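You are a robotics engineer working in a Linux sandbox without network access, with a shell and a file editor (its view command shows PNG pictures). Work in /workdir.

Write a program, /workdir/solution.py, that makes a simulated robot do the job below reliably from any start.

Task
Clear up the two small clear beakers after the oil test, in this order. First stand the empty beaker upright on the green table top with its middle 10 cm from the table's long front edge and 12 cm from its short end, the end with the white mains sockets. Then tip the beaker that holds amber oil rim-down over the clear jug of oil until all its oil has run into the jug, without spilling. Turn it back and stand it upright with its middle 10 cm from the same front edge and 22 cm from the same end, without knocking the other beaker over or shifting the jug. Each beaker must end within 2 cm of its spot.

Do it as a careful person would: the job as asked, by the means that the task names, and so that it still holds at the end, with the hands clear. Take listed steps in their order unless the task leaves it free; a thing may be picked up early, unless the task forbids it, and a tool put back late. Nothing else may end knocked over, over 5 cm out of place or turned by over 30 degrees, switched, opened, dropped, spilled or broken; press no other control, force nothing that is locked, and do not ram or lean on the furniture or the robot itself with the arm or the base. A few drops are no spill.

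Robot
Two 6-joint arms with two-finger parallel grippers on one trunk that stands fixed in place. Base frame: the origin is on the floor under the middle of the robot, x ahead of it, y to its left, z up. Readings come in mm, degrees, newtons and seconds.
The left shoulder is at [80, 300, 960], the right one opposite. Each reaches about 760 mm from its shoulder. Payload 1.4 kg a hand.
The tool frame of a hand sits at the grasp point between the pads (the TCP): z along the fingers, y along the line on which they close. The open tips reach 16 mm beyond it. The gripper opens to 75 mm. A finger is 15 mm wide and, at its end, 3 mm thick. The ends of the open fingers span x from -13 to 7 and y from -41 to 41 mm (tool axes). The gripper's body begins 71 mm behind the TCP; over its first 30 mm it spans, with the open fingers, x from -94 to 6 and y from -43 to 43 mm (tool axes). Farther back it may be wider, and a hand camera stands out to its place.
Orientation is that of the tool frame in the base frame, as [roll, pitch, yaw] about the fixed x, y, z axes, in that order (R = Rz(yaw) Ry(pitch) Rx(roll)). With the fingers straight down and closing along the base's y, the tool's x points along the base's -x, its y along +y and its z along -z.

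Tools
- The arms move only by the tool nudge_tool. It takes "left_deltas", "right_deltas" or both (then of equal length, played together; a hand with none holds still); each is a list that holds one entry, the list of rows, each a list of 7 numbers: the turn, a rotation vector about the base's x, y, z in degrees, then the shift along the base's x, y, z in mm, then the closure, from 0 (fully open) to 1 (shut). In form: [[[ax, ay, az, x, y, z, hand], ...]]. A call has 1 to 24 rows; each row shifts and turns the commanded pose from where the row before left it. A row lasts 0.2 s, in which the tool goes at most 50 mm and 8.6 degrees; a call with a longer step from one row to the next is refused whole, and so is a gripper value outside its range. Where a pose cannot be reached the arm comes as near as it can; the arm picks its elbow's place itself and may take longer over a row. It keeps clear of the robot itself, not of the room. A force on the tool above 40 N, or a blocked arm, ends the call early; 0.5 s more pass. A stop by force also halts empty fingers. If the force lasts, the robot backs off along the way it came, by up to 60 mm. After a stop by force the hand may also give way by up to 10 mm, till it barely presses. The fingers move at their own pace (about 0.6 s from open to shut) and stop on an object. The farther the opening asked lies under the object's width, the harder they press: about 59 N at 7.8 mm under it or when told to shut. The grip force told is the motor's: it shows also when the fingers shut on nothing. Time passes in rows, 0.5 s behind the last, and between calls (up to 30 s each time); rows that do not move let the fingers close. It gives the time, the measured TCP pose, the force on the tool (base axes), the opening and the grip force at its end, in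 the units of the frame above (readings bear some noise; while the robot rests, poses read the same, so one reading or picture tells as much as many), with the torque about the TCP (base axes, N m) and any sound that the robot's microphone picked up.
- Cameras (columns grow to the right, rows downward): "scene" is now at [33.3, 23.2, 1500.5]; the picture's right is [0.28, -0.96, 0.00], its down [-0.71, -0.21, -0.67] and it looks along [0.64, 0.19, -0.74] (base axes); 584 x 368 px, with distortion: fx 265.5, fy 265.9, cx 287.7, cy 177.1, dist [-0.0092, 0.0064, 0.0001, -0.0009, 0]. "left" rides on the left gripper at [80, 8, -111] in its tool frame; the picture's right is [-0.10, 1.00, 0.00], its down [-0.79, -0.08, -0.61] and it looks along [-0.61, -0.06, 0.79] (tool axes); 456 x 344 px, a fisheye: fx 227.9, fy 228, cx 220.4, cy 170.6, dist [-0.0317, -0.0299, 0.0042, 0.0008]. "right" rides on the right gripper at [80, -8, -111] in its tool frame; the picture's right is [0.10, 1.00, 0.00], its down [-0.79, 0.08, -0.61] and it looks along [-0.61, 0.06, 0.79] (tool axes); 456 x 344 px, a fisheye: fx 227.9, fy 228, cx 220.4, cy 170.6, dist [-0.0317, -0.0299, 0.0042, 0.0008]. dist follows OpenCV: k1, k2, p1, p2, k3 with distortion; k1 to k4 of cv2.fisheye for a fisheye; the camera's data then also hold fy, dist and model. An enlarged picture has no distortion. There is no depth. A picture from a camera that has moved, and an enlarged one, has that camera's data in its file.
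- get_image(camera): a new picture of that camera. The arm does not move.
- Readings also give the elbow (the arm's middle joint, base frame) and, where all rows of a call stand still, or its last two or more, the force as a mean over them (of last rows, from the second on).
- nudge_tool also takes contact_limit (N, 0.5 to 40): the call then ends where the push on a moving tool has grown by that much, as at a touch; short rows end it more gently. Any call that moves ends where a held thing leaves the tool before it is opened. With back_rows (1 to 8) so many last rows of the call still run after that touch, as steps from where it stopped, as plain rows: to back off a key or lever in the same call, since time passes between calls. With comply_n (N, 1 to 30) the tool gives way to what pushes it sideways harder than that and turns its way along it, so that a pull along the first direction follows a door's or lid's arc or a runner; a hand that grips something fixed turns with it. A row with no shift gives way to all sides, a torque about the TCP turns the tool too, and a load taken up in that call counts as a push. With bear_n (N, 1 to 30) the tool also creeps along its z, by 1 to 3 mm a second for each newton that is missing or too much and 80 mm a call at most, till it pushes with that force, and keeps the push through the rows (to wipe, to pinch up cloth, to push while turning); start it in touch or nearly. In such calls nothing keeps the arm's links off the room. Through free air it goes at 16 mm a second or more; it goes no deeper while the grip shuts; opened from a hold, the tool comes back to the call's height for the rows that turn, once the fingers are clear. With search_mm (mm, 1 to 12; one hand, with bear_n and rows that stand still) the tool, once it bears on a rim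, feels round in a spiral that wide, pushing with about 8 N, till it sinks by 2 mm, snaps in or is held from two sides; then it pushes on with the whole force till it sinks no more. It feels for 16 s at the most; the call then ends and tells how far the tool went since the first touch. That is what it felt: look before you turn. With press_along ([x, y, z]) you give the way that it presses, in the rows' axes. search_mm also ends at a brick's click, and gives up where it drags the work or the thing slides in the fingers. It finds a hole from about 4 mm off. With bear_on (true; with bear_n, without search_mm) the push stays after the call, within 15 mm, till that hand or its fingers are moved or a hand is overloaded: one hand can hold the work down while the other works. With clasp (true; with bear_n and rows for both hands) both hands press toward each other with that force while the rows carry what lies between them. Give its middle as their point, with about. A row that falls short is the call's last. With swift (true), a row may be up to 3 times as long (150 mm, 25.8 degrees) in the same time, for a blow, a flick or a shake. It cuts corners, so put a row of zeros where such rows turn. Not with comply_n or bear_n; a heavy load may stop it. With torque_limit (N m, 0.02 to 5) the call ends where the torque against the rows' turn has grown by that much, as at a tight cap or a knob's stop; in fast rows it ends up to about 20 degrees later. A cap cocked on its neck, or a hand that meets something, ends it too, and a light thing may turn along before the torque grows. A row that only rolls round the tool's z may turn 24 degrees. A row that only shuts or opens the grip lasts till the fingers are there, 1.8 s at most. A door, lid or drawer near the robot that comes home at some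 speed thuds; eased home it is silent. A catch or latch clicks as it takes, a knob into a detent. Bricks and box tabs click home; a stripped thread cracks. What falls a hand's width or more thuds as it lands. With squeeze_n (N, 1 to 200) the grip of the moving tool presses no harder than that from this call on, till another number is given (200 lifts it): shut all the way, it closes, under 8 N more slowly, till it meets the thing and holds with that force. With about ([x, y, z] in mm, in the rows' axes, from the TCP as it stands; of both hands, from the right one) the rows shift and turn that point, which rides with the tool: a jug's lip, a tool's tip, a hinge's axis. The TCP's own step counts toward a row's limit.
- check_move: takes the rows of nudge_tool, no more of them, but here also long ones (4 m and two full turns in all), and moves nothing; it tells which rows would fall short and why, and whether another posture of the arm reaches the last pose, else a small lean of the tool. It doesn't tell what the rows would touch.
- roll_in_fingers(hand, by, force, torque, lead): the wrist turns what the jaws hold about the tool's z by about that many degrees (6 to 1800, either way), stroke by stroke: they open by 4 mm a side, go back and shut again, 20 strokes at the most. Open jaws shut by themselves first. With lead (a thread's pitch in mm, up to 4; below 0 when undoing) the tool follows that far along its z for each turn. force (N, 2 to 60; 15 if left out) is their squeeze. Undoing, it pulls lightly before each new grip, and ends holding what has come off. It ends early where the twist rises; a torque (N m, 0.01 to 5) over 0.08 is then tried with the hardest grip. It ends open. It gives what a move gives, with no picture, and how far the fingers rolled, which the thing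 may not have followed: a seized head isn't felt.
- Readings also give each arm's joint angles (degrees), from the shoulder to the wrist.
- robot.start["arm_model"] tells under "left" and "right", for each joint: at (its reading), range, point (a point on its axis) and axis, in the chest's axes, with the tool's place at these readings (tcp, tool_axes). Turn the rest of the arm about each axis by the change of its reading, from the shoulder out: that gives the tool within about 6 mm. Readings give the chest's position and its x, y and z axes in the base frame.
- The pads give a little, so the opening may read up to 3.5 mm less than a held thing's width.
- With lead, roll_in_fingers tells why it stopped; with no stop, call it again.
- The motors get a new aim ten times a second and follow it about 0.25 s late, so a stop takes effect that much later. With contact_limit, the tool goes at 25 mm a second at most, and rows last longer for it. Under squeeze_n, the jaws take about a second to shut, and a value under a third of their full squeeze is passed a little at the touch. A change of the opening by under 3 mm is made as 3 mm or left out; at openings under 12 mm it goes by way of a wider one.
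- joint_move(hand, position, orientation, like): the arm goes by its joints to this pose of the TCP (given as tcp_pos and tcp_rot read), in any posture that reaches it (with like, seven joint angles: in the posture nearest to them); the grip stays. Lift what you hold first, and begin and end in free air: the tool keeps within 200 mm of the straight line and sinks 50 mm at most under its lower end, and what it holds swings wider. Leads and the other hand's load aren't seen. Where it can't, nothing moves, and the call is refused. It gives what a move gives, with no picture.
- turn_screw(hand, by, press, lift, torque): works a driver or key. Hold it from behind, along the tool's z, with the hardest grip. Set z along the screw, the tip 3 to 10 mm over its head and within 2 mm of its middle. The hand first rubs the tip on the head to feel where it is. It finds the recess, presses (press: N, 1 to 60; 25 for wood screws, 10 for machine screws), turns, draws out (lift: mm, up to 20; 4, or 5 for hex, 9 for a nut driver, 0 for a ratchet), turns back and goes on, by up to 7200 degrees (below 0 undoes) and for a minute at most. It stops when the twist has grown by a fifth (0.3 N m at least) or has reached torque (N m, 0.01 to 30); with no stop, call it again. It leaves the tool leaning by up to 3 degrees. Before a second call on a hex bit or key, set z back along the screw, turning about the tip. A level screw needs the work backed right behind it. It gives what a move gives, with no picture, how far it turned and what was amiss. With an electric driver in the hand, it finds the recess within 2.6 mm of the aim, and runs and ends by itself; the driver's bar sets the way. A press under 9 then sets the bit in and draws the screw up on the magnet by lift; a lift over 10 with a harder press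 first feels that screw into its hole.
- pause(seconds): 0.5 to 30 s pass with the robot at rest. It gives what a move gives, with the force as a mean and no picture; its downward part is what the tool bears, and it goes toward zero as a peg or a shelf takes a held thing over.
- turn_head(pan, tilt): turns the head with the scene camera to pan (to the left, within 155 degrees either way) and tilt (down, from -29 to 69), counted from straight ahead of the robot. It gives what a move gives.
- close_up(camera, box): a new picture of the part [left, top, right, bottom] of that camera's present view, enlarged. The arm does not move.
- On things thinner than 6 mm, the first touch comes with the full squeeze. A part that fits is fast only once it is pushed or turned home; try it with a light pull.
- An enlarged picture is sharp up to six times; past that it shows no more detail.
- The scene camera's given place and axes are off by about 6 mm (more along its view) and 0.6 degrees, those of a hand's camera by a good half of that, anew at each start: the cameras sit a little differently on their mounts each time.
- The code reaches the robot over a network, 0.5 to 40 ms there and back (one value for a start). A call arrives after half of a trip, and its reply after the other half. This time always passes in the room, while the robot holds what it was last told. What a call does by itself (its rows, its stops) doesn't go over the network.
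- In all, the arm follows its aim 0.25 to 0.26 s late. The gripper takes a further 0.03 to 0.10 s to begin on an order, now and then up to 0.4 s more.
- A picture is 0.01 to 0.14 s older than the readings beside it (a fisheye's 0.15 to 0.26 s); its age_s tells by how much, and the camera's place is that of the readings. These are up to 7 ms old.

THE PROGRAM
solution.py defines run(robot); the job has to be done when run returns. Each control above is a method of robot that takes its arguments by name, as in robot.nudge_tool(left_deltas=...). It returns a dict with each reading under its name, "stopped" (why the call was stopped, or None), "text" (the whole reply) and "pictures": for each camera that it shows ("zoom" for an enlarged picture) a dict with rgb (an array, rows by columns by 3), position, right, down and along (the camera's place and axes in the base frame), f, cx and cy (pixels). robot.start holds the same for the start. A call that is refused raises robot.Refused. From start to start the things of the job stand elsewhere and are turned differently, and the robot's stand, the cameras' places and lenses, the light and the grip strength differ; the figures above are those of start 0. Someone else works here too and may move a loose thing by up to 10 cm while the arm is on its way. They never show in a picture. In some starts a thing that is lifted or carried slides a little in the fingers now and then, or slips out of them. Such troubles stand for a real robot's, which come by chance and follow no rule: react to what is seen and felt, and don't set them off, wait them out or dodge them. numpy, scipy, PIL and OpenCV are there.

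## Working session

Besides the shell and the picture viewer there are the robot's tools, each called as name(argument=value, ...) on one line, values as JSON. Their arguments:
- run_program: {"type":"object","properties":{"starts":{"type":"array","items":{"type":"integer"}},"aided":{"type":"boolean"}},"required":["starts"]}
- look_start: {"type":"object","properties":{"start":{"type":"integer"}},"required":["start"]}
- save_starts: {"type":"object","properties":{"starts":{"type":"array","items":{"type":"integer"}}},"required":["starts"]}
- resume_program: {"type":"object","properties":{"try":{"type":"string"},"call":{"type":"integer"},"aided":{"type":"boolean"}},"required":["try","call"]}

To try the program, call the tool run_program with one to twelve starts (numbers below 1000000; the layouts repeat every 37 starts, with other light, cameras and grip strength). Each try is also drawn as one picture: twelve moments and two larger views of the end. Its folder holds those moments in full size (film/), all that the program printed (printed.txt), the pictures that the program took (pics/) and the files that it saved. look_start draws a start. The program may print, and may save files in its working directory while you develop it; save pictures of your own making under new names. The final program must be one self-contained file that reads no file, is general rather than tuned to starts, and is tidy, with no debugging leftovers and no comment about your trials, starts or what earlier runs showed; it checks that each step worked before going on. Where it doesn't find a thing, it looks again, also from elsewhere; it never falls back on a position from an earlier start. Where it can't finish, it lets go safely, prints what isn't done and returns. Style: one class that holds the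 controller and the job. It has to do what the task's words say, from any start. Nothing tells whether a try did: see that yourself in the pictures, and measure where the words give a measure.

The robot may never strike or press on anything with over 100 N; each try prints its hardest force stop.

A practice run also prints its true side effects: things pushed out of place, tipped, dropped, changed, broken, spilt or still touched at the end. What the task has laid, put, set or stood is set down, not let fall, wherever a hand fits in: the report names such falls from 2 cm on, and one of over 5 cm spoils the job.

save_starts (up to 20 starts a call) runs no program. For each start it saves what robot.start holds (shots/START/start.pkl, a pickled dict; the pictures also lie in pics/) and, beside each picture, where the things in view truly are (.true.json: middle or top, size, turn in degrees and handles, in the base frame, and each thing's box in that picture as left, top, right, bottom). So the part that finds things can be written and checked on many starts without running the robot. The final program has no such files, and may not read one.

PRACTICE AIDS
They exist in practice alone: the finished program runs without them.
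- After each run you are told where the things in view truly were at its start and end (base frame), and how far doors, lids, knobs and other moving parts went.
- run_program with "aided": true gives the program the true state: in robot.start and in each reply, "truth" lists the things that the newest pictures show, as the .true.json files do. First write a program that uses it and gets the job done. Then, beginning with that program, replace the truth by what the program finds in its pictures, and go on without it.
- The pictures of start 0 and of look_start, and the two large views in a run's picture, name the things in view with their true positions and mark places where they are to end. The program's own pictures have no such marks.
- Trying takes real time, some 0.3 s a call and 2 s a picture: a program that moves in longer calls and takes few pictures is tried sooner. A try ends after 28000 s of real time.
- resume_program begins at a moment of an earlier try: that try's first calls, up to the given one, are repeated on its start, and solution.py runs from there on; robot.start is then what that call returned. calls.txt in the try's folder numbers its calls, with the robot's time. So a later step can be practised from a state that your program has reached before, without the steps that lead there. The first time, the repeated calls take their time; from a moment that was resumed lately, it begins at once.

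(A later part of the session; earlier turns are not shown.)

```bash
cd /workdir; cat src/f_job.py; cat dev.py; cat mk.sh lg.sh; ls; ls runs
```

```text
    # ---------------------------------------------------------------- the job

    def park(self, hand):
        """Draws the open hand back from what it is round and takes it out of the head camera's way."""
        goal = np.multiply(PARKED, (1, SIDE[hand], 1, SIDE[hand], 1))
        place, axes = self.pose(hand)
        if np.linalg.norm(place - goal[:3]) < 60:
            return
        if self.closure[hand]:
            self.set_fingers(hand, 0.0)
        stance = self.stance(hand)
        if place[2] < TABLE_HEIGHT + BEAKER[2] + 40 and stance[4] < 60:
            way = [place - back * level(stance[3]) + up * UP for back, up in APPROACH[1::-1]]
            self.follow(hand, way, [axes, axes], 0.5)
        self.travel(hand, goal)

    def pick_up(self, hand, name):
        """Steers the open fingers round the beaker by the hand's camera, grips it and lifts it a little."""
        place = self.places[name]
        strain, heading = self.best_heading(hand, name, place)
        if strain > BEARABLE:
            raise self.Setback(f"there is no room to grip the {name}")
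        self.travel(hand, self.stance_at(place, heading, *APPROACH[0]))
        if self.anything_moved():
            raise self.Setback("something on the table has been moved")
        self.adjust_eye(hand)
        for stage, (back, up) in enumerate(APPROACH):
            tool, axes = stance_pose(self.stance_at(place, heading, back, up))
            for _ in range(3):
                self.reach(hand, tool, axes, 0.7 if back < 40 else 2.0)
                self.locate_hand(hand, name, 15.0 if stage else 45.0)
                if abs((tool - self.pose(hand)[0]) @ axes[:, 1]) < back / 20 + up:
                    break
        self.reach(hand, *stance_pose(self.stance_at(place, heading)), 1.2, 3)
        tool, axes = self.pose(hand)
        foot, axis = (place - tool) @ axes * (1, 0, 1), unit(UP @ axes * (1, 0, 1))
        self.set_fingers(hand, 1.0)
        if not self.gripping(hand):
            raise self.Setback(f"the fingers did not get the {name}")
        self.holder, self.held, self.grasp = hand, name, (foot, axis)
        self.reach(hand, tool + CARRY_HEIGHT * UP, axes, 2.5, 3)
        self.check_grasp()

    def pour(self):
        """Tips the held beaker over the jug, lets it run dry and turns it back."""
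        hand, choice = self.holder, 0
        self.anything_moved()
        for _ in range(4):
            plans = self.pour_plans(hand, self.grasp)
            if not plans:
                return
            _, places, axes = plans[choice % min(len(plans), 2)]
            self.travel(hand, np.r_[places[0], np.degrees(np.arctan2(-axes[0, 0, 1], axes[0, 1, 1])), GRIP_SLANT])
            self.reach(hand, places[0], axes[0], 3.0)
            if not self.anything_moved():
                if "jug" in self.in_sight or choice == 2:
                    break
                choice += 1
        else:
            raise self.Setback("the jug is not where it was seen")
        try:
            self.follow(hand, places[1:10], axes[1:10], 0.6)
            self.reach(hand, places[9], axes[9], 3.0, 2)
            self.pours += 1
            self.follow(hand, places[10:], axes[10:], 0.35)
            self.state = self.robot.pause(seconds=DRAIN_SECONDS)
            self.oil_left = False
        finally:
            reached = (axes * self.pose(hand)[1]).sum((1, 2)).argmax()
            self.follow(hand, places[reached::-1], axes[reached::-1], 0.7)

    def fits(self, hand, name, place):
        """Whether there is room for that hand to stand that beaker at that place."""
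        room = min(np.linalg.norm(place[:2] - middle[:2]) - radius for middle, radius, _, _ in self.obstacles(name))
        return room > BEAKER[1] + 6 and self.best_heading(hand, name, place)[0] < BEARABLE

    def on_spot(self, name):
        """Whether that beaker has been stood on its spot; each new setting is judged a little more mildly."""
        miss = np.linalg.norm(self.from_edges(self.places[name]) - SPOTS[name])
        return self.settings[name] > 0 and miss < min(SPOT_TOLERANCE + 2 * (self.settings[name] - 1), 17)

    def destination(self):
        """The held beaker's spot if its turn has come and this hand gets there, else a place between."""
        hand, name = self.holder, self.held
        spot = self.on_table(*SPOTS[name])
        due = name == EMPTY or not self.oil_left
        return spot if due and self.fits(hand, name, spot) else self.free_place(name)

    def touch_down(self, hand, height):
        """Lowers the hand in short steps till the table holds it up, then takes the push off."""
        start = self.pose(hand)[0][2]
        for step in range(1, 14):
            self.nudge(hand, [np.r_[0, 0, 0, -4 * UP], np.zeros(6)])
            now = self.pose(hand)[0][2]
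            push = 4 * step - (start - now)
            if push > (10 if now < height + 4 else 18):
                self.nudge(hand, [np.r_[0, 0, 0, 0.7 * push * UP], np.zeros(6)])
                return
        raise self.Setback("the table was not felt")

    def set_down(self):
        """Carries the held beaker to its place, stands it there and lets go."""
        hand, name = self.holder, self.held
        for _ in range(3):
            place = self.destination()
            heading = self.best_heading(hand, name, place)[1]
            self.travel(hand, self.stance_at(place, heading, up=CARRY_HEIGHT + 5))
            if not self.anything_moved():
                break
        for height in (15, 9):
            self.check_grasp()
            foot, axis = self.grasp
            choices = stance_pose([(0, 0, 0, heading, GRIP_SLANT + more) for more in range(-10, 21)])[1]
            lowest = (choices[:, 2] @ (HAND[:, :3] - foot).T - HAND[:, 3]).min(1)
            axes = choices[(choices[:, 2] @ axis + np.minimum(lowest, 14)).argmax()]
            tool = place - axes @ foot
            self.reach(hand, tool + height * UP, axes, 1.5, 3)
        self.touch_down(hand, tool[2])
        self.places[name], self.holder = place, None
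        self.settings[name] += 1
        self.set_fingers(hand, 0.0)

    def next_beaker(self):
        """The beaker to take up next, or None when the job is done."""
        if self.on_spot(EMPTY):
            return OILED if self.oil_left or not self.on_spot(OILED) else None
        here, spot = self.places[EMPTY], self.on_table(*SPOTS[EMPTY])
        gripped = any(self.best_heading(hand, EMPTY, here)[0] < BEARABLE for hand in SIDE)
        return EMPTY if gripped and any(self.fits(hand, EMPTY, spot) for hand in SIDE) else OILED

    def pour_due(self, name):
        return name == OILED and self.oil_left and self.on_spot(EMPTY)

    def best_hand(self, name):
        """The hand that gets at the beaker best and can do with it what comes next."""
        axes = stance_pose([0, 0, 0, 0, GRIP_SLANT])[1]

        def cost(hand):
            if self.pour_due(name):
                plans = self.pour_plans(hand, (-GRIP_HEIGHT * UP @ axes, UP @ axes))
                onward = min(plans[0][0] / 4, 0.9 * BEARABLE) if plans else np.inf
            else:
                onward = self.best_heading(hand, name, self.on_table(*SPOTS[name]))[0]
            first = self.best_heading(hand, name, self.places[name])[0]
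            return first + 100 * (first > BEARABLE) + (onward if onward < BEARABLE else 2 * BEARABLE)

        return min(SIDE, key=cost)

    def step(self):
        """Takes one beaker one stage further; tells whether the job was found done instead."""
        if self.holder is None:
            for hand in sorted(SIDE, key=lambda hand: self.pose(hand)[0][2]):
                self.park(hand)
            if self.gaze is None:
                self.find_table()
            self.survey()
            name = self.next_beaker()
            if name is None:
                return True
            self.pick_up(self.best_hand(name), name)
        if self.pour_due(self.held):
            self.pour()
        self.set_down()
        return False

    def give_up(self):
        """Stands down what is held, clears the hands and says what is not done."""
        for action in [self.set_down] * bool(self.holder) + [lambda hand=hand: self.park(hand) for hand in SIDE]:
            try:
                action()
            except (self.Setback, self.robot.Refused) as trouble:
                print(f"While clearing the hands: {trouble}.")
        undone = [f"the {name} is not seen on its spot" for name in SPOTS if not (self.places and self.on_spot(name))]
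        print("Not done: " + ("; ".join(undone + ["the oil is not poured"] * self.oil_left) or "the last check") + ".")

    def run(self):
        for _ in range(MOST_STEPS):
            try:
                if self.step():
                    print("Done: the oil is poured and both beakers stand on their spots.")
                    return
            except (self.Setback, self.robot.Refused) as trouble:
                print(f"Trying anew: {trouble}.")
        self.give_up()


def run(robot):
    BeakerJob(robot).run()


# ======== dev
import pickle,time,functools,traceback
np.set_printoptions(precision=1,suppress=True,linewidth=250)
DEV=dict(log=[],txt=[],depth=0,job=None,truth=None)
def sh(x):
    if isinstance(x,dict): return '{..}'
    if isinstance(x,np.ndarray): return str(np.round(x,2 if abs(x).max()<1.01 else 1).tolist()) if x.size<=6 else f'<{x.shape}>'
    if isinstance(x,(list,tuple)): return '('+','.join(sh(y) for y in x[:6])+')'
    if isinstance(x,float): return f'{x:.2f}'
    return str(x)
def say(*a): DEV['txt'].append('  '*DEV['depth']+' '.join(sh(x) for x in a))
def truths():
    return ' '.join(f"{t['name'][0].upper()}{t['centre'][:2]} z{t['foot_top_z']} t{t['tilt']}" for t in DEV['truth'] or [] if 'beaker' in t['name'] or 'jug' in t['name'])
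class Proxy:
    def __init__(s,r): s.r=r; s.start=r.start; s.Refused=r.Refused
    def __getattr__(s,n):
        def f(**k):
            r=getattr(s.r,n)(**k); j=DEV['job']
            if r.get('pictures'):
                DEV['truth']=r.get('truth')
                for c,p in r['pictures'].items():
                    q=dict(p); q['rgb']=cv2.imencode('.png',p['rgb'])[1]
                    DEV['log'].append(dict(cam=k.get('camera'),kind=c,pic=q,truth=r.get('truth'),ctx=list(DEV['stack']),state={a:b for a,b in j.state.items() if a not in('pictures','truth','text')},
                       me=pickle.loads(pickle.dumps({a:getattr(j,a) for a in('offset','trim','corner','edges','places','holder','held','grasp','handle','in_sight','poor_views')})),eyes={h:{a:b for a,b in e.items() if a!='rgb'} for h,e in j.eyes.items()}))
                    say('#',len(DEV['log'])-1,k.get('camera'),truths())
            if r.get('stopped') or 'sound' in r.get('text',''): say('!!',r.get('stopped'),[l for l in r['text'].split('\n') if 'sound' in l])
            if n=='nudge_tool':
                h='left' if 'left_deltas' in k else 'right'; d=np.array(k[h+'_deltas'][0])
                say('.',h[0],len(d),d[:,3:6].sum(0),'->',np.array(r[h+'_tcp_pos']),'op',r[h+'_opening'],'F',np.array(r[h+'_wrist_force']),'t',r['clock'])
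            return r
        return f
DEV['stack']=[]
def trace(n):
    g=getattr(BeakerJob,n)
    def f(s,*a,**k):
        say('>',n,*a); DEV['depth']+=1; DEV['stack'].append(n); t=time.process_time()
        try: r=g(s,*a,**k)
        except Exception as e: say('RAISE',repr(e)); raise
        finally: DEV['depth']-=1; DEV['stack'].pop()
        x=''
        if n=='locate_hand': x=sh(s.offset[a[0]])+' trim '+sh(turn_between(np.eye(3),s.trim[a[0]]))
        if n=='adjust_eye': x=sh(s.eyes[a[0]]['position'])+sh(s.eye_quality[a[0]])
        if n=='check_grasp': x=sh(s.grasp)
        if n in('survey','anything_moved'): x=' '.join(k[0]+sh(p[:2])+sh(s.from_edges(p)) for k,p in s.places.items())+' corner '+sh(s.corner)
        if n=='route': r0=r; say('<',n,*r0); return r
        if n=='vessels': say('<',n,*[f'{sh(p[:2])}{c:.2f}' for p,c in r]); return r
        if n=='pour_plans': say('<',n,*[f'{c:.1f}/{5*len(p)-5}' for c,p,a in r]); return r
        if n=='find_handle': x=sh(float(np.degrees(np.arctan2(s.handle[1],s.handle[0]))))+str([t['yaw'] for t in DEV['truth'] or [] if 'jug' in t['name']])
        if r is not None or x: say('<',n,r,x,f'{time.process_time()-t:.1f}s')
        return r
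    setattr(BeakerJob,n,f)
for n in 'park pick_up pour set_down touch_down survey anything_moved locate_hand adjust_eye check_grasp route pour_plans find_handle find_table exact_corner best_hand vessels'.split(): trace(n)
_reach=BeakerJob.reach
def reach(s,h,*a):
    _reach(s,h,*a)
    if DEV['stack'][-1:]==['pour'] and abs((s.pose(h)[1]@s.grasp[1])[2])<.9: peek(s,h)
def peek(s,h):
    DEV['stack'].append('peek'); s.robot.get_image(camera=h); s.enlarge('scene',s.view,[s.places['jug']+d for d in([-130,0,0],[0,160,250],[0,-160,250],[130,0,300])],2); DEV['stack'].pop()
    P,R=s.pose(h); t=[t for t in DEV['truth'] or [] if t['name']=='spray beaker']; jg=[t for t in DEV['truth'] or [] if t['name']=='oil jug']
    if t and jg:
        a=R@s.grasp[1]; J=np.array(jg[0]['centre'])-14*level(float(jg[0]['yaw'])); J[2]=800
        say('PEEK tilt',float(np.degrees(np.arccos(a[2]))),t[0]['tilt'],'true-plan',(np.array(t[0]['centre'])-J)-(s.held_foot()+40*a-s.places['jug']),'dir',unit(a*[1,1,0]))
BeakerJob.reach=reach
def pause(s,seconds):
    j=DEV['job']; peek(j,j.holder); r=s.r.pause(seconds=seconds); peek(j,j.holder); return r
Proxy.pause=pause
def run(robot):
    j=DEV['job']=BeakerJob(Proxy(robot))
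    try: j.run()
    except Exception: print(traceback.format_exc()[-900:])
    open('dev.txt','w').write('\n'.join(DEV['txt'])+'\n'); pickle.dump(DEV['log'],open('log.pkl','wb'))
#!/bin/sh
cd /workdir; cat src/[a-f]_*.py > solution.py
[ "$1" = final ] || cat dev.py $1 >> solution.py
python3 -m py_compile solution.py && wc -l solution.py
#!/bin/sh
# usage: lg.sh run from-pattern count
grep -v -e vessels -e exact_corner -e '> route' -e '> adjust' -e '> locate' -e '> anyth' -e '> check_gr' -e '> find_h' runs/$1*/dev.txt | sed 's/^ *//; s/\.0\b//g; s/, /,/g' | cut -c1-${W:-210}
__pycache__
base.py
dev.py
ed.py
kin.py
lg.sh
lst.py
mk.sh
mont.py
pics
rp.py
runs
shots
solution.py
src
start0
t0.py
t1.py
t10.py
t11.py
t12.py
t13.py
t14.py
t15.py
t2.py
t3.py
t4.py
t5.py
t6.py
t7.py
t8.py
t9.py
v1.py
v2.py
v3.py
v4.py
v5.py
002_start1
004_start2
005_start2
006_start2
007_start2
008_start0
008_start1
008_start12
008_start13
008_start15
008_start18
008_start3
008_start32
008_start5
008_start6
008_start7
008_start8
009_start2
010_start2
011_start37
011_start44
011_start45
011_start50
011_start56
011_start62
011_start67
011_start71
012_start37
012_start40
012_start44
012_start50
012_start62
012_start69
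013_start37
013_start40
013_start44
013_start50
013_start62
013_start69
```

```bash
cd /workdir; cat rp.py t6.py t7.py t8.py ed.py; ./lg.sh 013_start40 | head -150 | cut -c1-190
```

```text
import pickle,time,sys,glob
exec(''.join(open(f).read() for f in sorted(glob.glob('/workdir/src/[a-f]_*.py'))))
from mont import mont
from kin import layout
np.set_printoptions(precision=1,suppress=True,linewidth=220)
def load(run):
    f=sorted(glob.glob(f'/workdir/runs/{run}*/log.pkl'))[0]
    return pickle.load(open(f,'rb'))
def pic(e):
    p=dict(e['pic']); p['rgb']=cv2.imdecode(p['rgb'],1); return p
def job(e):
    j=BeakerJob.__new__(BeakerJob); j.__dict__.update(pickle.loads(pickle.dumps(e['me']))); j.state=e['state']; j.eyes=pickle.loads(pickle.dumps(e['eyes']))
    j.enlarge=lambda *a:pic(e); return j
def tr(e,k): return next((t for t in e['truth'] or [] if t['name'].startswith(k)),None)
def dots(im,px,col,sc=1):
    for x,y in px.reshape(-1,2): cv2.circle(im,(int((x+.5)*sc*16-8),int((y+.5)*sc*16-8)),16,col,-1,cv2.LINE_AA,4)
def handfit(e):
    j=job(e); h=e['cam']
    if 'locate_hand' in e['ctx']:
        P,R=j.pose(h); n=min((EMPTY,OILED),key=lambda n:np.linalg.norm(j.places[n]-P-100*R[:,2]*(P[2]>880)))
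        a=((j.places[n]-P)@R,UP@R,[45. if P[2]>880 else 15.]*3+[2,2])
    else: a=(*j.grasp,(9,.5,20,24,.3))
    return j,h,a,j.sight_beaker(h,*a)
def showhand(es,cols=4,sc=.85):
    ims=[]
    for e in es:
        j,h,a,r=handfit(e); p=j.hand_picture(h,None,0); im=p['rgb'][...,::-1].copy()
        if r: dots(im,project(p,outline(p['position'],r[0],BEAKER,r[1],14)[0]),(0,0,255))
        ims.append(im[::-1,::-1])
    mont(ims,cols,'/workdir/pics/m.png',sc)
import rp
from rp import *
g=rp.fit_edges; last={}
def spy(*a,**k):
    r=g(*a,**k); last['seen']=r[1]; return r
rp.fit_edges=spy
R35=stance_pose([0,0,0,0,GRIP_SLANT])[1]
def bench(runs,maxn=60):
  bad=[];res=[];held=[];sh=[]
  for run in runs:
    L=load(run); grp=[]
    def flush():
        if len(grp)>=3:
            A=np.array([a for _,a in grp]); d=A-np.median(A[1:],0); res.extend(d[1:])
            for (i,_),x,k in zip(grp,d,range(99)):
                if (abs(x)>([12,8,8,6,4] if k==0 else [5,3.5,3,3.5,2.5])).any(): bad.append(f'{run[-3:]}#{i}{x.round().astype(int).tolist()}')
        grp.clear()
    for i,e in enumerate(L[:maxn]):
        c=e['ctx'][-1] if e['ctx'] else ''
        if c not in('locate_hand','check_grasp'): flush(); continue
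        j,h,a,r=handfit(e); s=last['seen'].reshape(3,-1).mean(1); sh.append(s)
        if r is None: bad.append(f'{run[-3:]}#{i}{c[0]}None{s.round(1).tolist()}'); continue
        if c=='locate_hand':
            P,R=j.reading(h); ts=[t for t in(tr(e,'grad'),tr(e,'spray')) if t]
            if not ts: continue
            t=min(ts,key=lambda t:np.linalg.norm(np.array(t['centre'])-P-R@r[0]))
            d=P+R@r[0]-[*t['centre'][:2],800]; hd=unit(R[:,2]*[1,1,0]); F=np.array([hd,np.cross(UP,hd),UP])
            grp.append((i,np.r_[F@d,np.degrees(F@R@r[1])[:2]]))
        else:
            x=np.r_[R35@r[0]+[0,0,GRIP_HEIGHT],np.degrees(R35@r[1])[0]]; held.append(x)
            if abs(x).max()>6: bad.append(f'{run[-3:]}#{i}H{x.round().astype(int).tolist()}')
    flush()
  print(len(sh),'pics; rms',np.sqrt((np.array(res)**2).mean(0)),'held',np.mean(held,0),np.std(held,0),'shares',np.percentile(sh,10,axis=0)); print(' '.join(bad))
if __name__=='__main__': bench([f[5:] for p in sys.argv[1:] for f in sorted(glob.glob(f'runs/{p}*'))],45)
import rp
from rp import *
g=rp.fit_edges; last={}
def spy(p,s,m,guess,*a):
    r=g(p,s,m,guess,*a); last.update(seen=r[1],px=project(p,m(r[0])[0]),p=p); return r
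rp.fit_edges=spy
ims=[]; cache={}
for a in sys.argv[1:]:
    run,i=a.split('#'); L=cache.setdefault(run,None) or load(run if '_' in run or len(run)==3 else '*_start'+run); cache[run]=L
    j,h,_,r=handfit(L[int(i)]); im=last['p']['rgb'][...,::-1].copy(); px=last['px']
    c=(px.min(0)+px.max(0))/2; w=np.ptp(px[:,0])*.72; sc=380/(2*w)
    M=np.array([[sc,0,190-sc*c[0]],[0,sc,130-sc*c[1]]]); im=cv2.warpAffine(im,M,(380,270),flags=cv2.INTER_CUBIC); q=px*sc+M[:,2]
    dots(im,q[last['seen']],(0,0,255)); dots(im,q[~last['seen']],(255,0,0)); im=im[::-1,::-1].copy(); cv2.putText(im,a,(3,262),0,.5,(0,255,255),1); ims.append(im)
mont(ims,4,'pics/m.png',1)
from rp import *
ims=[]; cache={}
for a in sys.argv[1:]:
    run,i=a.split('#'); L=cache.get(run) or load(run if '_' in run or len(run)==3 else '*_start'+run); cache[run]=L
    e=L[int(i)]; im=pic(e)['rgb'][::-1,::-1,::-1].copy(); im=cv2.resize(im,(480,int(480*im.shape[0]/im.shape[1])))[:400]
    cv2.putText(im,a+' '+e['ctx'][-1],(3,14),0,.5,(0,255,255),1); ims.append(im)
mont(ims,4,'pics/m.png',1)
def sub(f,pairs):
    s=open(f).read()
    for a,b in pairs:
        if s.count(a)!=1: print('!!!! FAILED',f,s.count(a),a[:90]); continue
        s=s.replace(a,b)
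    open(f,'w').write(s)
def between(f,a,b,new):
    s=open(f).read(); i=s.index(a); k=s.index(b,i) if b else len(s); open(f,'w').write(s[:i]+new+s[k:])
> park right
< route [397.8,-300.8,1010,0.1,89.8] [200,-560,1010,-60,50] [200,-560,1040,-60,50] [200,-560,1040,-60,50] [200,-560,1040,-60,50]
. r 16 [-197.8,-259.2,155.6] -> [200.4,-558.5,1035.4] op 75.10 F [1.8,1.2,-1.6] t 3.80
> park left
< route [398.5,297.5,1010,-0.6,89.6] [200,560,1010,60,50] [200,560,1040,60,50] [200,560,1040,60,50] [200,560,1040,60,50]
. l 16 [-198.5,262.5,154.6] -> [201.2,558.5,1040.4] op 75.10 F [0.1,-3.1,-2.2] t 7.50
> find_table
# 0 scene G[453,-139] z[800,880] t0 S[532,61] z[800,880] t0 O[680,142] z[800,945] t0
# 1 scene G[453,-139] z[800,880] t0 S[532,61] z[800,880] t0 O[680,142] z[800,945] t0
> survey
# 2 scene G[453,-139] z[800,880] t0 S[532,61] z[800,880] t0 O[680,142] z[800,945] t0
# 3 scene G[453,-139] z[800,880] t0 S[532,61] z[800,880] t0 O[680,142] z[800,945] t0
# 4 scene G[453,-139] z[800,880] t0 S[532,61] z[800,880] t0 O[680,142] z[800,945] t0
# 5 scene G[453,-139] z[800,880] t0 S[532,61] z[800,880] t0 O[680,142] z[800,945] t0
< find_handle None 34.00[33] 0.1s
< survey None j[671.4,145.6][440,151.2] e[456.5,-128][94.2,189] o[532.6,72][290.3,103.5] corner [255.7,-63,800] 0.7s
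> best_hand empty beaker
< best_hand left  0.0s
> pick_up left empty beaker
< route [201.3,558.6,1040.5,60,50.1] [285.6,340.3,1040.5,45,40] [285.6,340.3,1010,45,40] [369.9,-78,1010,-30,30] [369.9,-78,913,-30,30]
. l 23 [168.6,-636.6,-127.5] -> [372.4,-77.4,917.5] op 75.10 F [-0.7,0.2,1.8] t 15.70
# 6 scene G[453,-139] z[800,880] t0 S[532,61] z[800,880] t0 O[680,142] z[800,945] t0
< anything_moved False j[671.4,145.6][440,151.2] e[456.5,-128][94.2,189] o[532.6,72][290.3,103.5] corner [255.7,-63,800] 0.6s
# 7 left G[453,-139] z[800,880] t0 S[532,61] z[800,880] t0 O[680,142] z[800,945] t0
< adjust_eye None [81.9,8.1,-104.4]0.94 0.1s
# 8 left G[453,-139] z[800,880] t0 S[532,61] z[800,880] t0 O[680,142] z[800,945] t0
RAISE Setback("the hand's camera does not show the empty beaker where it should be")
RAISE Setback("the hand's camera does not show the empty beaker where it should be")
> park left
. l 10 [-87.1,49.2,60] -> [280.1,-27.5,967.8] op 75.10 F [1.5,-0.6,-0.6] t 19.50
< route [280.1,-27.5,1010,-30.5,30.4] [290,366.2,1010,44.8,40.2] [290,366.2,1040,44.8,40.2] [200,560,1040,60,50] [200,560,1040,60,50]
. l 20 [-80.1,587.5,72.2] -> [199.3,558.5,1041.4] op 75.10 F [-0.3,-2.8,-2.3] t 24.10
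> park right
> survey
# 9 scene G[453,-139] z[800,880] t0 S[532,61] z[800,880] t0 O[680,142] z[800,945] t0
# 10 scene G[453,-139] z[800,880] t0 S[532,61] z[800,880] t0 O[680,142] z[800,945] t0
# 11 scene G[453,-139] z[800,880] t0 S[532,61] z[800,880] t0 O[680,142] z[800,945] t0
# 12 scene G[453,-139] z[800,880] t0 S[532,61] z[800,880] t0 O[680,142] z[800,945] t0
< find_handle None 34.00[33] 0.0s
< survey None j[671.4,145.4][439.9,151.5] e[456.4,-128.3][94.1,189.3] o[532.4,71.8][289.9,103.7] corner [255.7,-62.7,800] 0.7s
> best_hand empty beaker
< best_hand left  0.0s
> pick_up left empty beaker
< route [199.3,558.5,1041.5,61.1,49.9] [373.5,164.9,1041.5,-42,39.9] [373.5,164.9,1010,-42,39.9] [447.7,-28.7,1010,-85,30] [447.7,-28.7,913,-85,30]
. l 14 [151.6,-342.6,0] -> [351,220.5,1040.3] op 75.10 F [-1.9,1,-2.7] t 29.20
. l 13 [96.7,-249.2,-127.3] -> [454.5,-30.3,923.9] op 75.10 F [1,-0.5,1.2] t 32.30
# 13 scene G[453,-139] z[800,880] t0 S[532,61] z[800,880] t0 O[680,142] z[800,945] t0
< anything_moved False j[671.4,145.4][439.9,151.5] e[456.4,-128.3][94.1,189.3] o[532.4,71.8][289.9,103.7] corner [255.7,-62.7,800] 0.6s
# 14 left G[453,-139] z[800,880] t0 S[532,61] z[800,880] t0 O[680,142] z[800,945] t0
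< adjust_eye None [81.9,8.1,-104.4]0.94 0.1s
. l 3 [-6.8,1.6,-10.9] -> [445.2,-28.4,909.3] op 75.10 F [-0.1,1.4,0.8] t 34.00
. l 2 [2.5,-0.3,3.7] -> [445.1,-27.9,909.2] op 75.10 F [-3.9,1.5,-0.6] t 35.00
. l 2 [2.6,-0.8,3.8] -> [447.5,-29,913.1] op 75.10 F [-2.9,1.8,-0.6] t 35.90
# 15 left G[453,-139] z[800,880] t0 S[532,61] z[800,880] t0 O[680,142] z[800,945] t0
< locate_hand None [-9.7,-15.7,11.8] trim [0.51,-0.44,-0.89] 0.5s
. l 7 [-6.2,-53.2,-38.3] -> [440.8,-80.5,876] op 75.10 F [-7.2,3.8,0.7] t 38.30
# 16 left G[453,-139] z[800,880] t0 S[532,61] z[800,880] t0 O[680,142] z[800,945] t0
< locate_hand None [-11,-16.8,9.4] trim [1.1,-1.9,-2] 0.2s
. l 4 [1.5,-28.7,-13.6] -> [444.2,-111.1,865.2] op 75.10 F [-4.3,4.1,1.9] t 39.80
. l 2 [-1.9,1.9,-2.8] -> [444.5,-111.1,864.7] op 75.10 F [1.2,-0.5,0.5] t 40.70
. l 2 [-2.2,1.9,-2.3] -> [442.4,-109.6,861.5] op 75.10 F [1.7,-1.1,0.5] t 41.60
# 17 left G[453,-139] z[800,880] t0 S[532,61] z[800,880] t0 O[680,142] z[800,945] t0
< locate_hand None [-12.6,-16.2,9.7] trim [1.5,-2.2,-2.5] 0.1s
. l 3 [-0.5,-13,1.2] -> [439.5,-120.3,861.4] op 75.10 F [-3.1,3,1.2] t 42.90
. l 2 [2.4,-2.3,1.3] -> [442.1,-123.2,863.6] op 75.10 F [-4,2.5,0.4] t 43.80
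# 18 left G[453,-139] z[800,880] t0 S[532,61] z[800,880] t0 O[680,142] z[800,945] t0
< locate_hand None [-13.5,-16,9.3] trim [1.5,-2.6,-2.7] 0.2s
. l 3 [0.8,-21.1,-1.3] -> [442.5,-144.9,863.3] op 75.10 F [-6,7,1.1] t 45.10
. l 7 [0,0,0] -> [442.8,-145,863.4] op 68.60 F [-4.6,4.3,1.2] t 47.20
. l 4 [-0.3,0.1,27.9] -> [439.3,-142,869] op 68.60 F [-0.3,0.2,-3.4] t 48.50
. l 3 [3.2,-2.9,22.3] -> [444.1,-145.2,891.4] op 68.60 F [-0.1,0.4,-1.9] t 49.60
# 19 left G[452,-139] z[827,907] t0 S[532,61] z[800,880] t0 O[680,142] z[800,945] t0
< check_grasp None ([47,0,26.6],[-0.86,0,-0.5]) 0.1s
> set_down
< route [457.6,-129.2,882.1,-85,30.3] [434.2,-88.1,882.1,-82.5,30.1] [434.2,-88.1,886,-82.5,30.1] [410.9,-47.1,886,-80,30] [410.9,-47.1,886,-80,30]
. l 7 [-46.7,82.1,3.9] -> [393.6,-69,904.3] op 68.60 F [6.8,-4.4,-2.3] t 51.70
# 20 scene G[401,-64] z[840,921] t1 S[532,61] z[800,880] t0 O[680,142] z[800,945] t0
< anything_moved False j[671.4,145.4][439.9,151.5] e[456.4,-128.3][94.1,189.3] o[532.4,71.8][289.9,103.7] corner [255.7,-62.7,800] 0.5s
# 21 left G[401,-64] z[840,921] t1 S[532,61] z[800,880] t0 O[680,142] z[800,945] t0
< check_grasp None ([46.7,-0.8,26.4],[-0.87,0,-0.5]) 0.1s
. l 4 [4.7,5.5,-26.3] -> [401.9,-62.7,890.6] op 68.60 F [0.2,-0.6,1.7] t 53.60
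. l 3 [-3.6,-0.8,-12.6] -> [398.5,-62.3,877.4] op 68.60 F [-0.8,1.1,1.4] t 54.80
# 22 left G[407,-57] z[814,895] t0 S[532,61] z[800,880] t0 O[680,142] z[800,945] t0
< check_grasp None ([46.7,-1.4,23.2],[-0.86,0,-0.52]) 0.1s
. l 2 [1,-4.7,-7.1] -> [398.6,-63.9,867.1] op 68.60 F [-3.8,3.2,-0.1] t 55.70
. l 2 [0.9,-3.1,3.2] -> [401,-68.6,872.1] op 68.60 F [-3.5,1.9,0.2] t 56.60
> touch_down left 851.99
. l 2 [0,0,-4] -> [400.2,-68.5,867.5] op 68.60 F [-2.5,1.4,0.3] t 57.60
. l 2 [0,0,-4] -> [400.1,-69.3,863.7] op 68.60 F [0.6,0.6,1.5] t 58.50
. l 2 [0,0,-4] -> [401.8,-70.2,862.8] op 68.60 F [0.7,0.9,1.5] t 59.40
. l 2 [0,0,-4] -> [403.1,-71.4,862.6] op 68.60 F [2.5,-1.7,2.1] t 60.30
. l 2 [0,0,-4] -> [405,-72.7,862.5] op 68.60 F [0.5,0.8,3.5] t 61.20
. l 2 [0,0,7.3] -> [405.1,-72.6,863] op 68.60 F [-0.1,1.3,0.9] t 62.10
. l 7 [0,0,0] -> [404.6,-72.4,862.4] op 75.10 F [1.1,-0.4,1.1] t 64.20
> park left
. l 10 [-17.1,98.5,60] -> [384.5,28.6,911.7] op 75.10 F [2.6,-1.3,-2.3] t 66.80
< route [398,44.6,1010,-79.9,31.3] [349,202.3,1010,-39.9,40.7] [349,202.3,1040,-39.9,40.7] [200,560,1040,60,50] [200,560,1040,60,50]
. l 13 [-72.6,214.3,137.6] -> [314.4,240.8,1059.9] op 75.10 F [2.5,-1.2,2] t 69.90
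. l 13 [-127.9,303.2,-10.6] -> [180.2,542.1,1039.9] op 75.10 F [-1.1,-1.3,-0.4] t 73.00
> park right
> survey
# 23 scene G[410,-66] z[800,880] t0 S[532,61] z[800,880] t0 O[680,142] z[800,945] t0
# 24 scene G[410,-66] z[800,880] t0 S[532,61] z[800,880] t0 O[680,142] z[800,945] t0
# 25 scene G[410,-66] z[800,880] t0 S[532,61] z[800,880] t0 O[680,142] z[800,945] t0
# 26 scene G[410,-66] z[800,880] t0 S[532,61] z[800,880] t0 O[680,142] z[800,945] t0
< find_handle None 34.00[33] 0.0s
< survey None j[670.9,145.3][439.3,150.8] e[413.7,-56.3][115.2,108.4] o[532.7,71.8][290,103.7] corner [255.8,-62.5,800] 0.6s
> best_hand oil beaker
> pour_plans left ([45.9,0,26.5],[-0.87,0,-0.5])
< pour_plans 3.8/120 3.8/120 4/125 4.7/125 4.7/125 4.9/125 5.9/125 6.2/120 6.8/130 7.2/125 8.2/125 8.6/120
> pour_plans right ([45.9,0,26.5],[-0.87,0,-0.5])
< pour_plans
< best_hand left  1.0s
> pick_up left oil beaker
< route [193.9,558.1,1030.7,60.4,50.8] [432.7,71.8,1030.7,0,30] [432.7,71.8,1010,0,30] [432.7,71.8,1010,0,30] [432.7,71.8,913,0,30]
. l 20 [238.8,-486.4,-117.7] -> [422.7,63.2,933] op 75.10 F [-1.7,0.1,1.5] t 80.10
# 27 scene G[410,-66] z[800,880] t0 S[532,61] z[800,880] t0 O[680,142] z[800,945] t0
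< anything_moved False j[670.9,145.3][439.3,150.8] e[413.7,-56.3][115.2,108.4] o[532.7,71.8][290,103.7] corner [255.8,-62.5,800] 0.5s
# 28 left G[410,-66] z[800,880] t0 S[532,61] z[800,880] t0 O[680,142] z[800,945] t0
< adjust_eye None [81.9,8.1,-104.4]0.94 0.1s
. l 3 [-3.5,-7.5,-10.7] -> [418.8,55.6,918.8] op 75.10 F [-0.8,1.3,1.8] t 81.80
# 29 left G[410,-66] z[800,880] t0 S[532,61] z[800,880] t0 O[680,142] z[800,945] t0
RAISE Setback("the hand's camera does not show the oil beaker where it should be")
RAISE Setback("the hand's camera does not show the oil beaker where it should be")
> park left
. l 10 [-100,0.6,60] -> [318.7,52.9,966.9] op 75.10 F [1.2,0.1,-2.3] t 84.90
< route [332.2,68.9,1010,-0.8,31.3] [316.1,314.5,1010,29.6,40.7] [316.1,314.5,1040,29.6,40.7] [200,560,1040,60,50] [200,560,1040,60,50]
. l 18 [-132.2,491.1,82.4] -> [185.9,540.9,1051.8] op 75.10 F [0,-0.7,-2.8] t 89.00
> park right
> survey
# 30 scene G[410,-66] z[800,880] t0 S[532,61] z[800,880] t0 O[680,142] z[800,945] t0
# 31 scene G[410,-66] z[800,880] t0 S[532,61] z[800,880] t0 O[680,142] z[800,945] t0
# 32 scene G[410,-66] z[800,880] t0 S[532,61] z[800,880] t0 O[680,142] z[800,945] t0
# 33 scene G[410,-66] z[800,880] t0 S[532,61] z[800,880] t0 O[680,142] z[800,945] t0
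< find_handle None 34.00[33] 0.0s
< survey None j[671,145.5][439.5,151] e[413.7,-56.5][115,108.5] o[532.8,71.7][289.9,103.9] corner [255.9,-62.5,800] 0.6s
> best_hand oil beaker
> pour_plans left ([45.9,0,26.5],[-0.87,0,-0.5])
< pour_plans 3.8/120 3.9/120 4/125 4.7/125 4.7/125 4.9/125 5.9/125 6.2/120 6.8/130 7.2/125 8.2/125 8.6/120
> pour_plans right ([45.9,0,26.5],[-0.87,0,-0.5])
< pour_plans
< best_hand left  0.9s
> pick_up left oil beaker
< route [199.4,556.9,1042.5,60.6,50] [345,359.6,1042.5,-2.2,40] [345,359.6,1010,-2.2,40] [490.6,162.3,1010,-65,30] [490.6,162.3,913,-65,30]
. l 23 [291.2,-394.6,-129.5] -> [480.5,153.3,934.3] op 75.10 F [0.5,1.1,2.4] t 96.60
# 34 scene G[410,-66] z[800,880] t0 S[532,61] z[800,880] t0 O[680,142] z[800,945] t0
< anything_moved False j[671,145.5][439.5,151] e[413.7,-56.5][115,108.5] o[532.8,71.7][289.9,103.9] corner [255.9,-62.5,800] 0.5s
# 35 left G[410,-66] z[800,880] t0 S[532,61] z[800,880] t0 O[680,142] z[800,945] t0
< adjust_eye None [81.8,8.2,-104]0.96 0.1s
. l 3 [-3.4,-7,-12] -> [475.8,143.9,922.2] op 75.10 F [-1.3,0.4,2.5] t 98.30
```

```bash
cd /workdir; ./lg.sh 013_start40 | sed -n 151,235p | cut -c1-170; grep -n "RAISE" -B2 runs/013_start37/dev.txt runs/013_start44/dev.txt runs/013_start62/dev.txt | grep "#" | cut -c1-70
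```

```text
. l 2 [1.3,2.4,0.1] -> [475.9,144.6,918.6] op 75.10 F [-3,0.6,0.2] t 99.20
# 36 left G[410,-66] z[800,880] t0 S[532,61] z[800,880] t0 O[680,142] z[800,945] t0
< locate_hand None [-4.6,-8.5,7.5] trim [1.4,-3.1,-2.5] 0.5s
. l 7 [26.1,-25.2,-48.1] -> [497.8,119.8,870.5] op 75.10 F [-5.2,1.8,1] t 101.60
. l 2 [4.2,-0.4,0] -> [503.5,119.2,870.2] op 75.10 F [-2.6,0.1,1] t 102.50
# 37 left G[410,-66] z[800,880] t0 S[532,61] z[800,880] t0 O[680,142] z[800,945] t0
< locate_hand None [-5.4,-12,6.5] trim [1.4,-2.7,-2.4] 0.1s
. l 4 [8.7,-26.9,-10.7] -> [511.2,93.8,859.3] op 75.10 F [-1.5,1.6,0.6] t 104.00
# 38 left G[410,-66] z[800,880] t0 S[532,61] z[800,880] t0 O[680,142] z[800,945] t0
< locate_hand None [-4,-18.2,6.2] trim [1.1,-2.9,-1.8] 0.1s
. l 3 [8.3,-20.4,-0.1] -> [520.4,73.5,859.9] op 75.10 F [-4.1,1.4,0] t 105.20
. l 2 [-0.89,-0.07,-0.71] -> [521.1,73.6,859.5] op 75.10 F [-1,1.4,1.1] t 106.20
. l 2 [-1.6,-0.2,-0.3] -> [521.7,72.6,860.2] op 75.10 F [0.9,0.6,0.6] t 107.10
. l 2 [-2.2,0.8,-1] -> [520.3,73.2,858.1] op 75.10 F [0.8,0.1,1.3] t 108.00
# 39 left G[410,-66] z[800,880] t0 S[532,61] z[800,880] t0 O[680,142] z[800,945] t0
< locate_hand None [-7.2,-14,8.1] trim [1.4,-2.9,-2.4] 0.1s
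. l 2 [-4,4.4,3] -> [515.9,75.4,855.6] op 75.10 F [2.5,-0.7,-1.2] t 109.00
. l 2 [0.4,2.2,5.5] -> [515.6,78.4,857] op 75.10 F [3.9,-1.5,-1.8] t 110.00
. l 2 [0.7,-0.8,4.1] -> [515.9,77.1,862.8] op 75.10 F [4.2,-1,-1.7] t 110.90
# 40 left G[410,-66] z[800,880] t0 S[531,61] z[800,880] t0 O[680,142] z[800,945] t0
< locate_hand None [-6.8,-12.5,8.7] trim [1.5,-2.8,-2.6] 0.1s
. l 2 [0.8,2,-1.1] -> [516.5,78,862.7] op 75.10 F [2.1,-1.6,-2.4] t 111.90
# 41 left G[410,-66] z[800,880] t0 S[531,61] z[800,880] t0 O[680,142] z[800,945] t0
< locate_hand None [-6.2,-11.6,8.6] trim [1.6,-2.8,-2.7] 0.1s
. l 3 [10.2,-17.9,-1.1] -> [526.7,62.4,870.1] op 75.10 F [-7.5,2.6,1] t 113.20
. l 2 [-0,-2.3,-8.5] -> [526.3,61.2,859.7] op 75.10 F [-5.1,2.5,0.8] t 114.10
. l 7 [0,0,0] -> [526.5,61.1,859.6] op 69.70 F [-3.5,1.3,0.3] t 116.20
. l 4 [-0.2,0.1,28.1] -> [519.8,62.4,869.2] op 69.70 F [-0.7,0.1,-2.9] t 117.50
. l 3 [6.5,-1.2,18.5] -> [527.5,61,887.8] op 69.70 F [1.1,1,-2.9] t 118.60
# 42 left G[410,-66] z[800,880] t0 S[535,59] z[827,907] t0 O[680,142] z[800,945] t0
< check_grasp None ([41.8,-0.1,31],[-0.87,-0,-0.49]) 0.1s
> pour
# 43 scene G[410,-66] z[800,880] t0 S[535,59] z[827,907] t0 O[680,142] z[800,945] t0
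< anything_moved False j[671,145.5][439.5,151] e[413.7,-56.5][115,108.5] o[532.8,71.7][289.9,103.9] corner [255.9,-62.5,800] 0.5s
> pour_plans left ([41.8,-0.1,31],[-0.87,-0,-0.49])
< pour_plans 3.6/120 3.8/120 3.9/125 4.3/125 4.7/125 5/125 5.9/125 6.2/120 6.8/130 7.1/125 8.1/125 8.5/120
< route [533.7,72.6,1010,-64.7,30.4] [533.7,72.6,1010,-64.7,30.4] [533.7,72.6,1025.7,-64.7,30.4] [636.5,107.6,1025.7,-6,30] [636.5,107.6,1025.7,-6,30]
. l 14 [28.9,9.8,146.5] -> [561.4,72.1,1036.5] op 69.70 F [7.8,-0.8,1.5] t 123.10
. l 13 [69,23.9,-2.2] -> [626.4,95.6,1043.5] op 69.50 F [-6.1,3.6,-2.9] t 126.20
. l 2 [4,0.4,-9.2] -> [630.8,95.1,1043.5] op 69.50 F [0.2,-0.3,1.5] t 127.10
. l 2 [-0.4,0.9,-9.2] -> [633.3,95.1,1043.4] op 69.50 F [-0.9,-0.6,2] t 128.10
. l 2 [-2.9,0.9,-9.1] -> [635.6,95.3,1042.7] op 69.50 F [0.6,0.3,4] t 129.10
. l 2 [-5.2,0.7,-8.4] -> [634.7,94.2,1041.9] op 69.50 F [-0.6,0.5,1.6] t 130.00
# 44 scene G[410,-66] z[800,880] t0 S[641,96] z[945,1028] t2 O[680,142] z[800,946] t0
< anything_moved False j[671,145.5][439.5,151] e[413.7,-56.5][115,108.5] o[532.8,71.7][289.9,103.9] corner [255.9,-62.5,800] 0.5s
. l 15 [1.3,-11.1,4.8] -> [628.2,87.4,1023.2] op 69.50 F [0.1,0.4,1.8] t 134.00
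. l 4 [7.8,-4.3,23.5] -> [634,81.5,1042.6] op 69.50 F [-2,1.6,-0.4] t 135.30
# 45 left G[410,-66] z[800,880] t0 S[623,56] z[932,1059] t44 O[680,139] z[800,945] t0
# 46 scene G[410,-66] z[800,880] t0 S[623,56] z[932,1059] t44 O[680,139] z[800,945] t0
PEEK tilt 45.53 44 true-plan [-16.6,-15.5,-27.5] dir [0.43,0.9,0]
. l 21 [14.4,12.9,-16.2] -> [648.7,92.7,1010.8] op 69.50 F [-1,-0.1,-0.4] t 140.00
. l 21 [3.1,31.4,66.9] -> [650.8,122.4,1092.2] op 69.30 F [-6.8,-1.1,-1.1] t 144.80
# 47 left G[410,-66] z[800,880] t0 S[641,79] z[1039,1166] t120 O[680,139] z[800,945] t0
# 48 scene G[410,-66] z[800,880] t0 S[641,79] z[1039,1166] t120 O[680,139] z[800,945] t0
PEEK tilt 120.10 120 true-plan [-11.4,-28.4,16.1] dir [0.54,0.84,-0]
# 49 left G[410,-66] z[800,880] t0 S[641,79] z[1039,1166] t120 O[680,139] z[800,945] t0
# 50 scene G[410,-66] z[800,880] t0 S[641,79] z[1039,1166] t120 O[680,139] z[800,945] t0
PEEK tilt 120.10 120 true-plan [-11.4,-28.4,16.1] dir [0.54,0.84,-0]
. l 17 [-5.6,-39.5,-50.4] -> [646.7,86.3,1038] op 69.30 F [-4.8,1.5,-1.5] t 159.20
. l 17 [-16.3,9.7,-3.7] -> [626.4,87.5,1023.8] op 69.30 F [5,-3.2,1.4] t 163.20
> set_down
< route [632.6,99.1,1015.2,-6.9,31] [556.8,11.8,1015.2,-50.9,30.5] [556.8,11.8,886,-50.9,30.5] [481.1,24.5,886,-95,30] [481.1,24.5,886,-95,30]
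. l 17 [-75.7,-87.3,-62.6] -> [554.1,12.2,977.6] op 69.30 F [-0.1,-0.1,1.7] t 167.30
. l 17 [-79.1,0.8,-83] -> [474.5,8.6,893.2] op 69.30 F [-6.6,0.4,-0.2] t 171.20
# 51 scene G[410,-66] z[800,880] t0 S[478,4] z[799,883] t2 O[703,167] z[800,945] t0
< anything_moved False j[671,145.5][439.5,151] e[413.7,-56.5][115,108.5] o[532.8,71.7][289.9,103.9] corner [255.9,-62.5,800] 0.5s
# 52 left G[410,-66] z[800,880] t0 S[478,4] z[799,883] t2 O[703,167] z[800,945] t0
< check_grasp None ([41.8,-0.1,31],[-0.87,-0,-0.49]) 0.1s
. l 3 [1.1,11.2,-18] -> [477.1,12.9,892.9] op 69.30 F [1.2,-0.5,5.2] t 172.90
. l 3 [-1.5,6.9,-17.7] -> [476.6,12.2,890.5] op 69.30 F [3.8,-0.9,7.8] t 174.00
. l 3 [-1,7.6,-15.3] -> [476.6,12.7,889.2] op 69.30 F [-0.8,-0.2,9.4] t 175.10
RAISE Setback('the left hand did not get where it should')
> set_down
< route [482.8,24.3,880.6,-96.3,25.8] [531.9,24.4,880.6,-65.7,27.9] [531.9,24.4,886,-65.7,27.9] [481.1,24.5,886,-95,30] [481.1,24.5,886,-95,30]
. l 19 [-1.6,0.3,5.4] -> [499.4,16.9,891.3] op 69.30 F [-0.8,-0.7,7] t 179.60
# 53 scene G[410,-66] z[800,880] t0 S[510,15] z[798,887] t5 O[703,167] z[800,945] t0
< anything_moved False j[671,145.5][439.5,151] e[413.7,-56.5][115,108.5] o[532.8,71.7][289.9,103.9] corner [255.9,-62.5,800] 0.5s
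# 54 left G[410,-66] z[800,880] t0 S[510,15] z[798,887] t5 O[703,167] z[800,945] t0
< check_grasp None ([41.8,-0.1,31],[-0.87,-0,-0.49]) 0.1s
. l 5 [-23.8,2.9,-16.1] -> [486.1,19.1,887.4] op 69.30 F [-0.2,0.5,11.4] t 181.70
. l 3 [-10.5,0.7,-12.2] -> [485.7,18.2,886.1] op 69.30 F [3.7,0.7,14.3] t 182.80
. l 3 [-10.1,1.6,-10.9] -> [484.7,17.6,885.3] op 69.30 F [4.7,1,15] t 183.90
# 55 left G[410,-66] z[800,880] t0 S[495,14] z[800,880] t0 O[703,167] z[800,945] t0
< check_grasp None ([41.8,-0.1,31],[-0.87,-0,-0.49]) 0.1s
. l 3 [-9.1,2.2,-16.1] -> [483.1,17.3,882.6] op 69.30 F [1.6,3.5,19.1] t 185.10
runs/013_start37/dev.txt-176-    # 28 left G[483.0, -200.0] z[800.0, 8
runs/013_start44/dev.txt-51-    # 9 right G[486.0, -234.0] z[800.0, 88
runs/013_start44/dev.txt-104-    # 18 left G[484.0, -238.0] z[800.0, 8
runs/013_start62/dev.txt-140-    # 22 left G[435.0, -192.0] z[800.0, 8
```

```bash
cd /workdir; python3 t8.py 013_start40#8 013_start40#29 013_start37#28 013_start44#9 013_start44#18 013_start62#22 013_start62#29 013_start40#15 013_start40#42 013_start40#52 013_start40#54 013_start40#55; cp pics/m.png pics/m1.png;  python3 t7.py 013_start40#8 013_start40#29 013_start37#28 013_start44#9 013_start44#18 013_start62#22 013_start62#29 013_start62#30 013_start62#31 013_start62#32 013_start62#33 013_start62#34
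```

```text
(no output)
```

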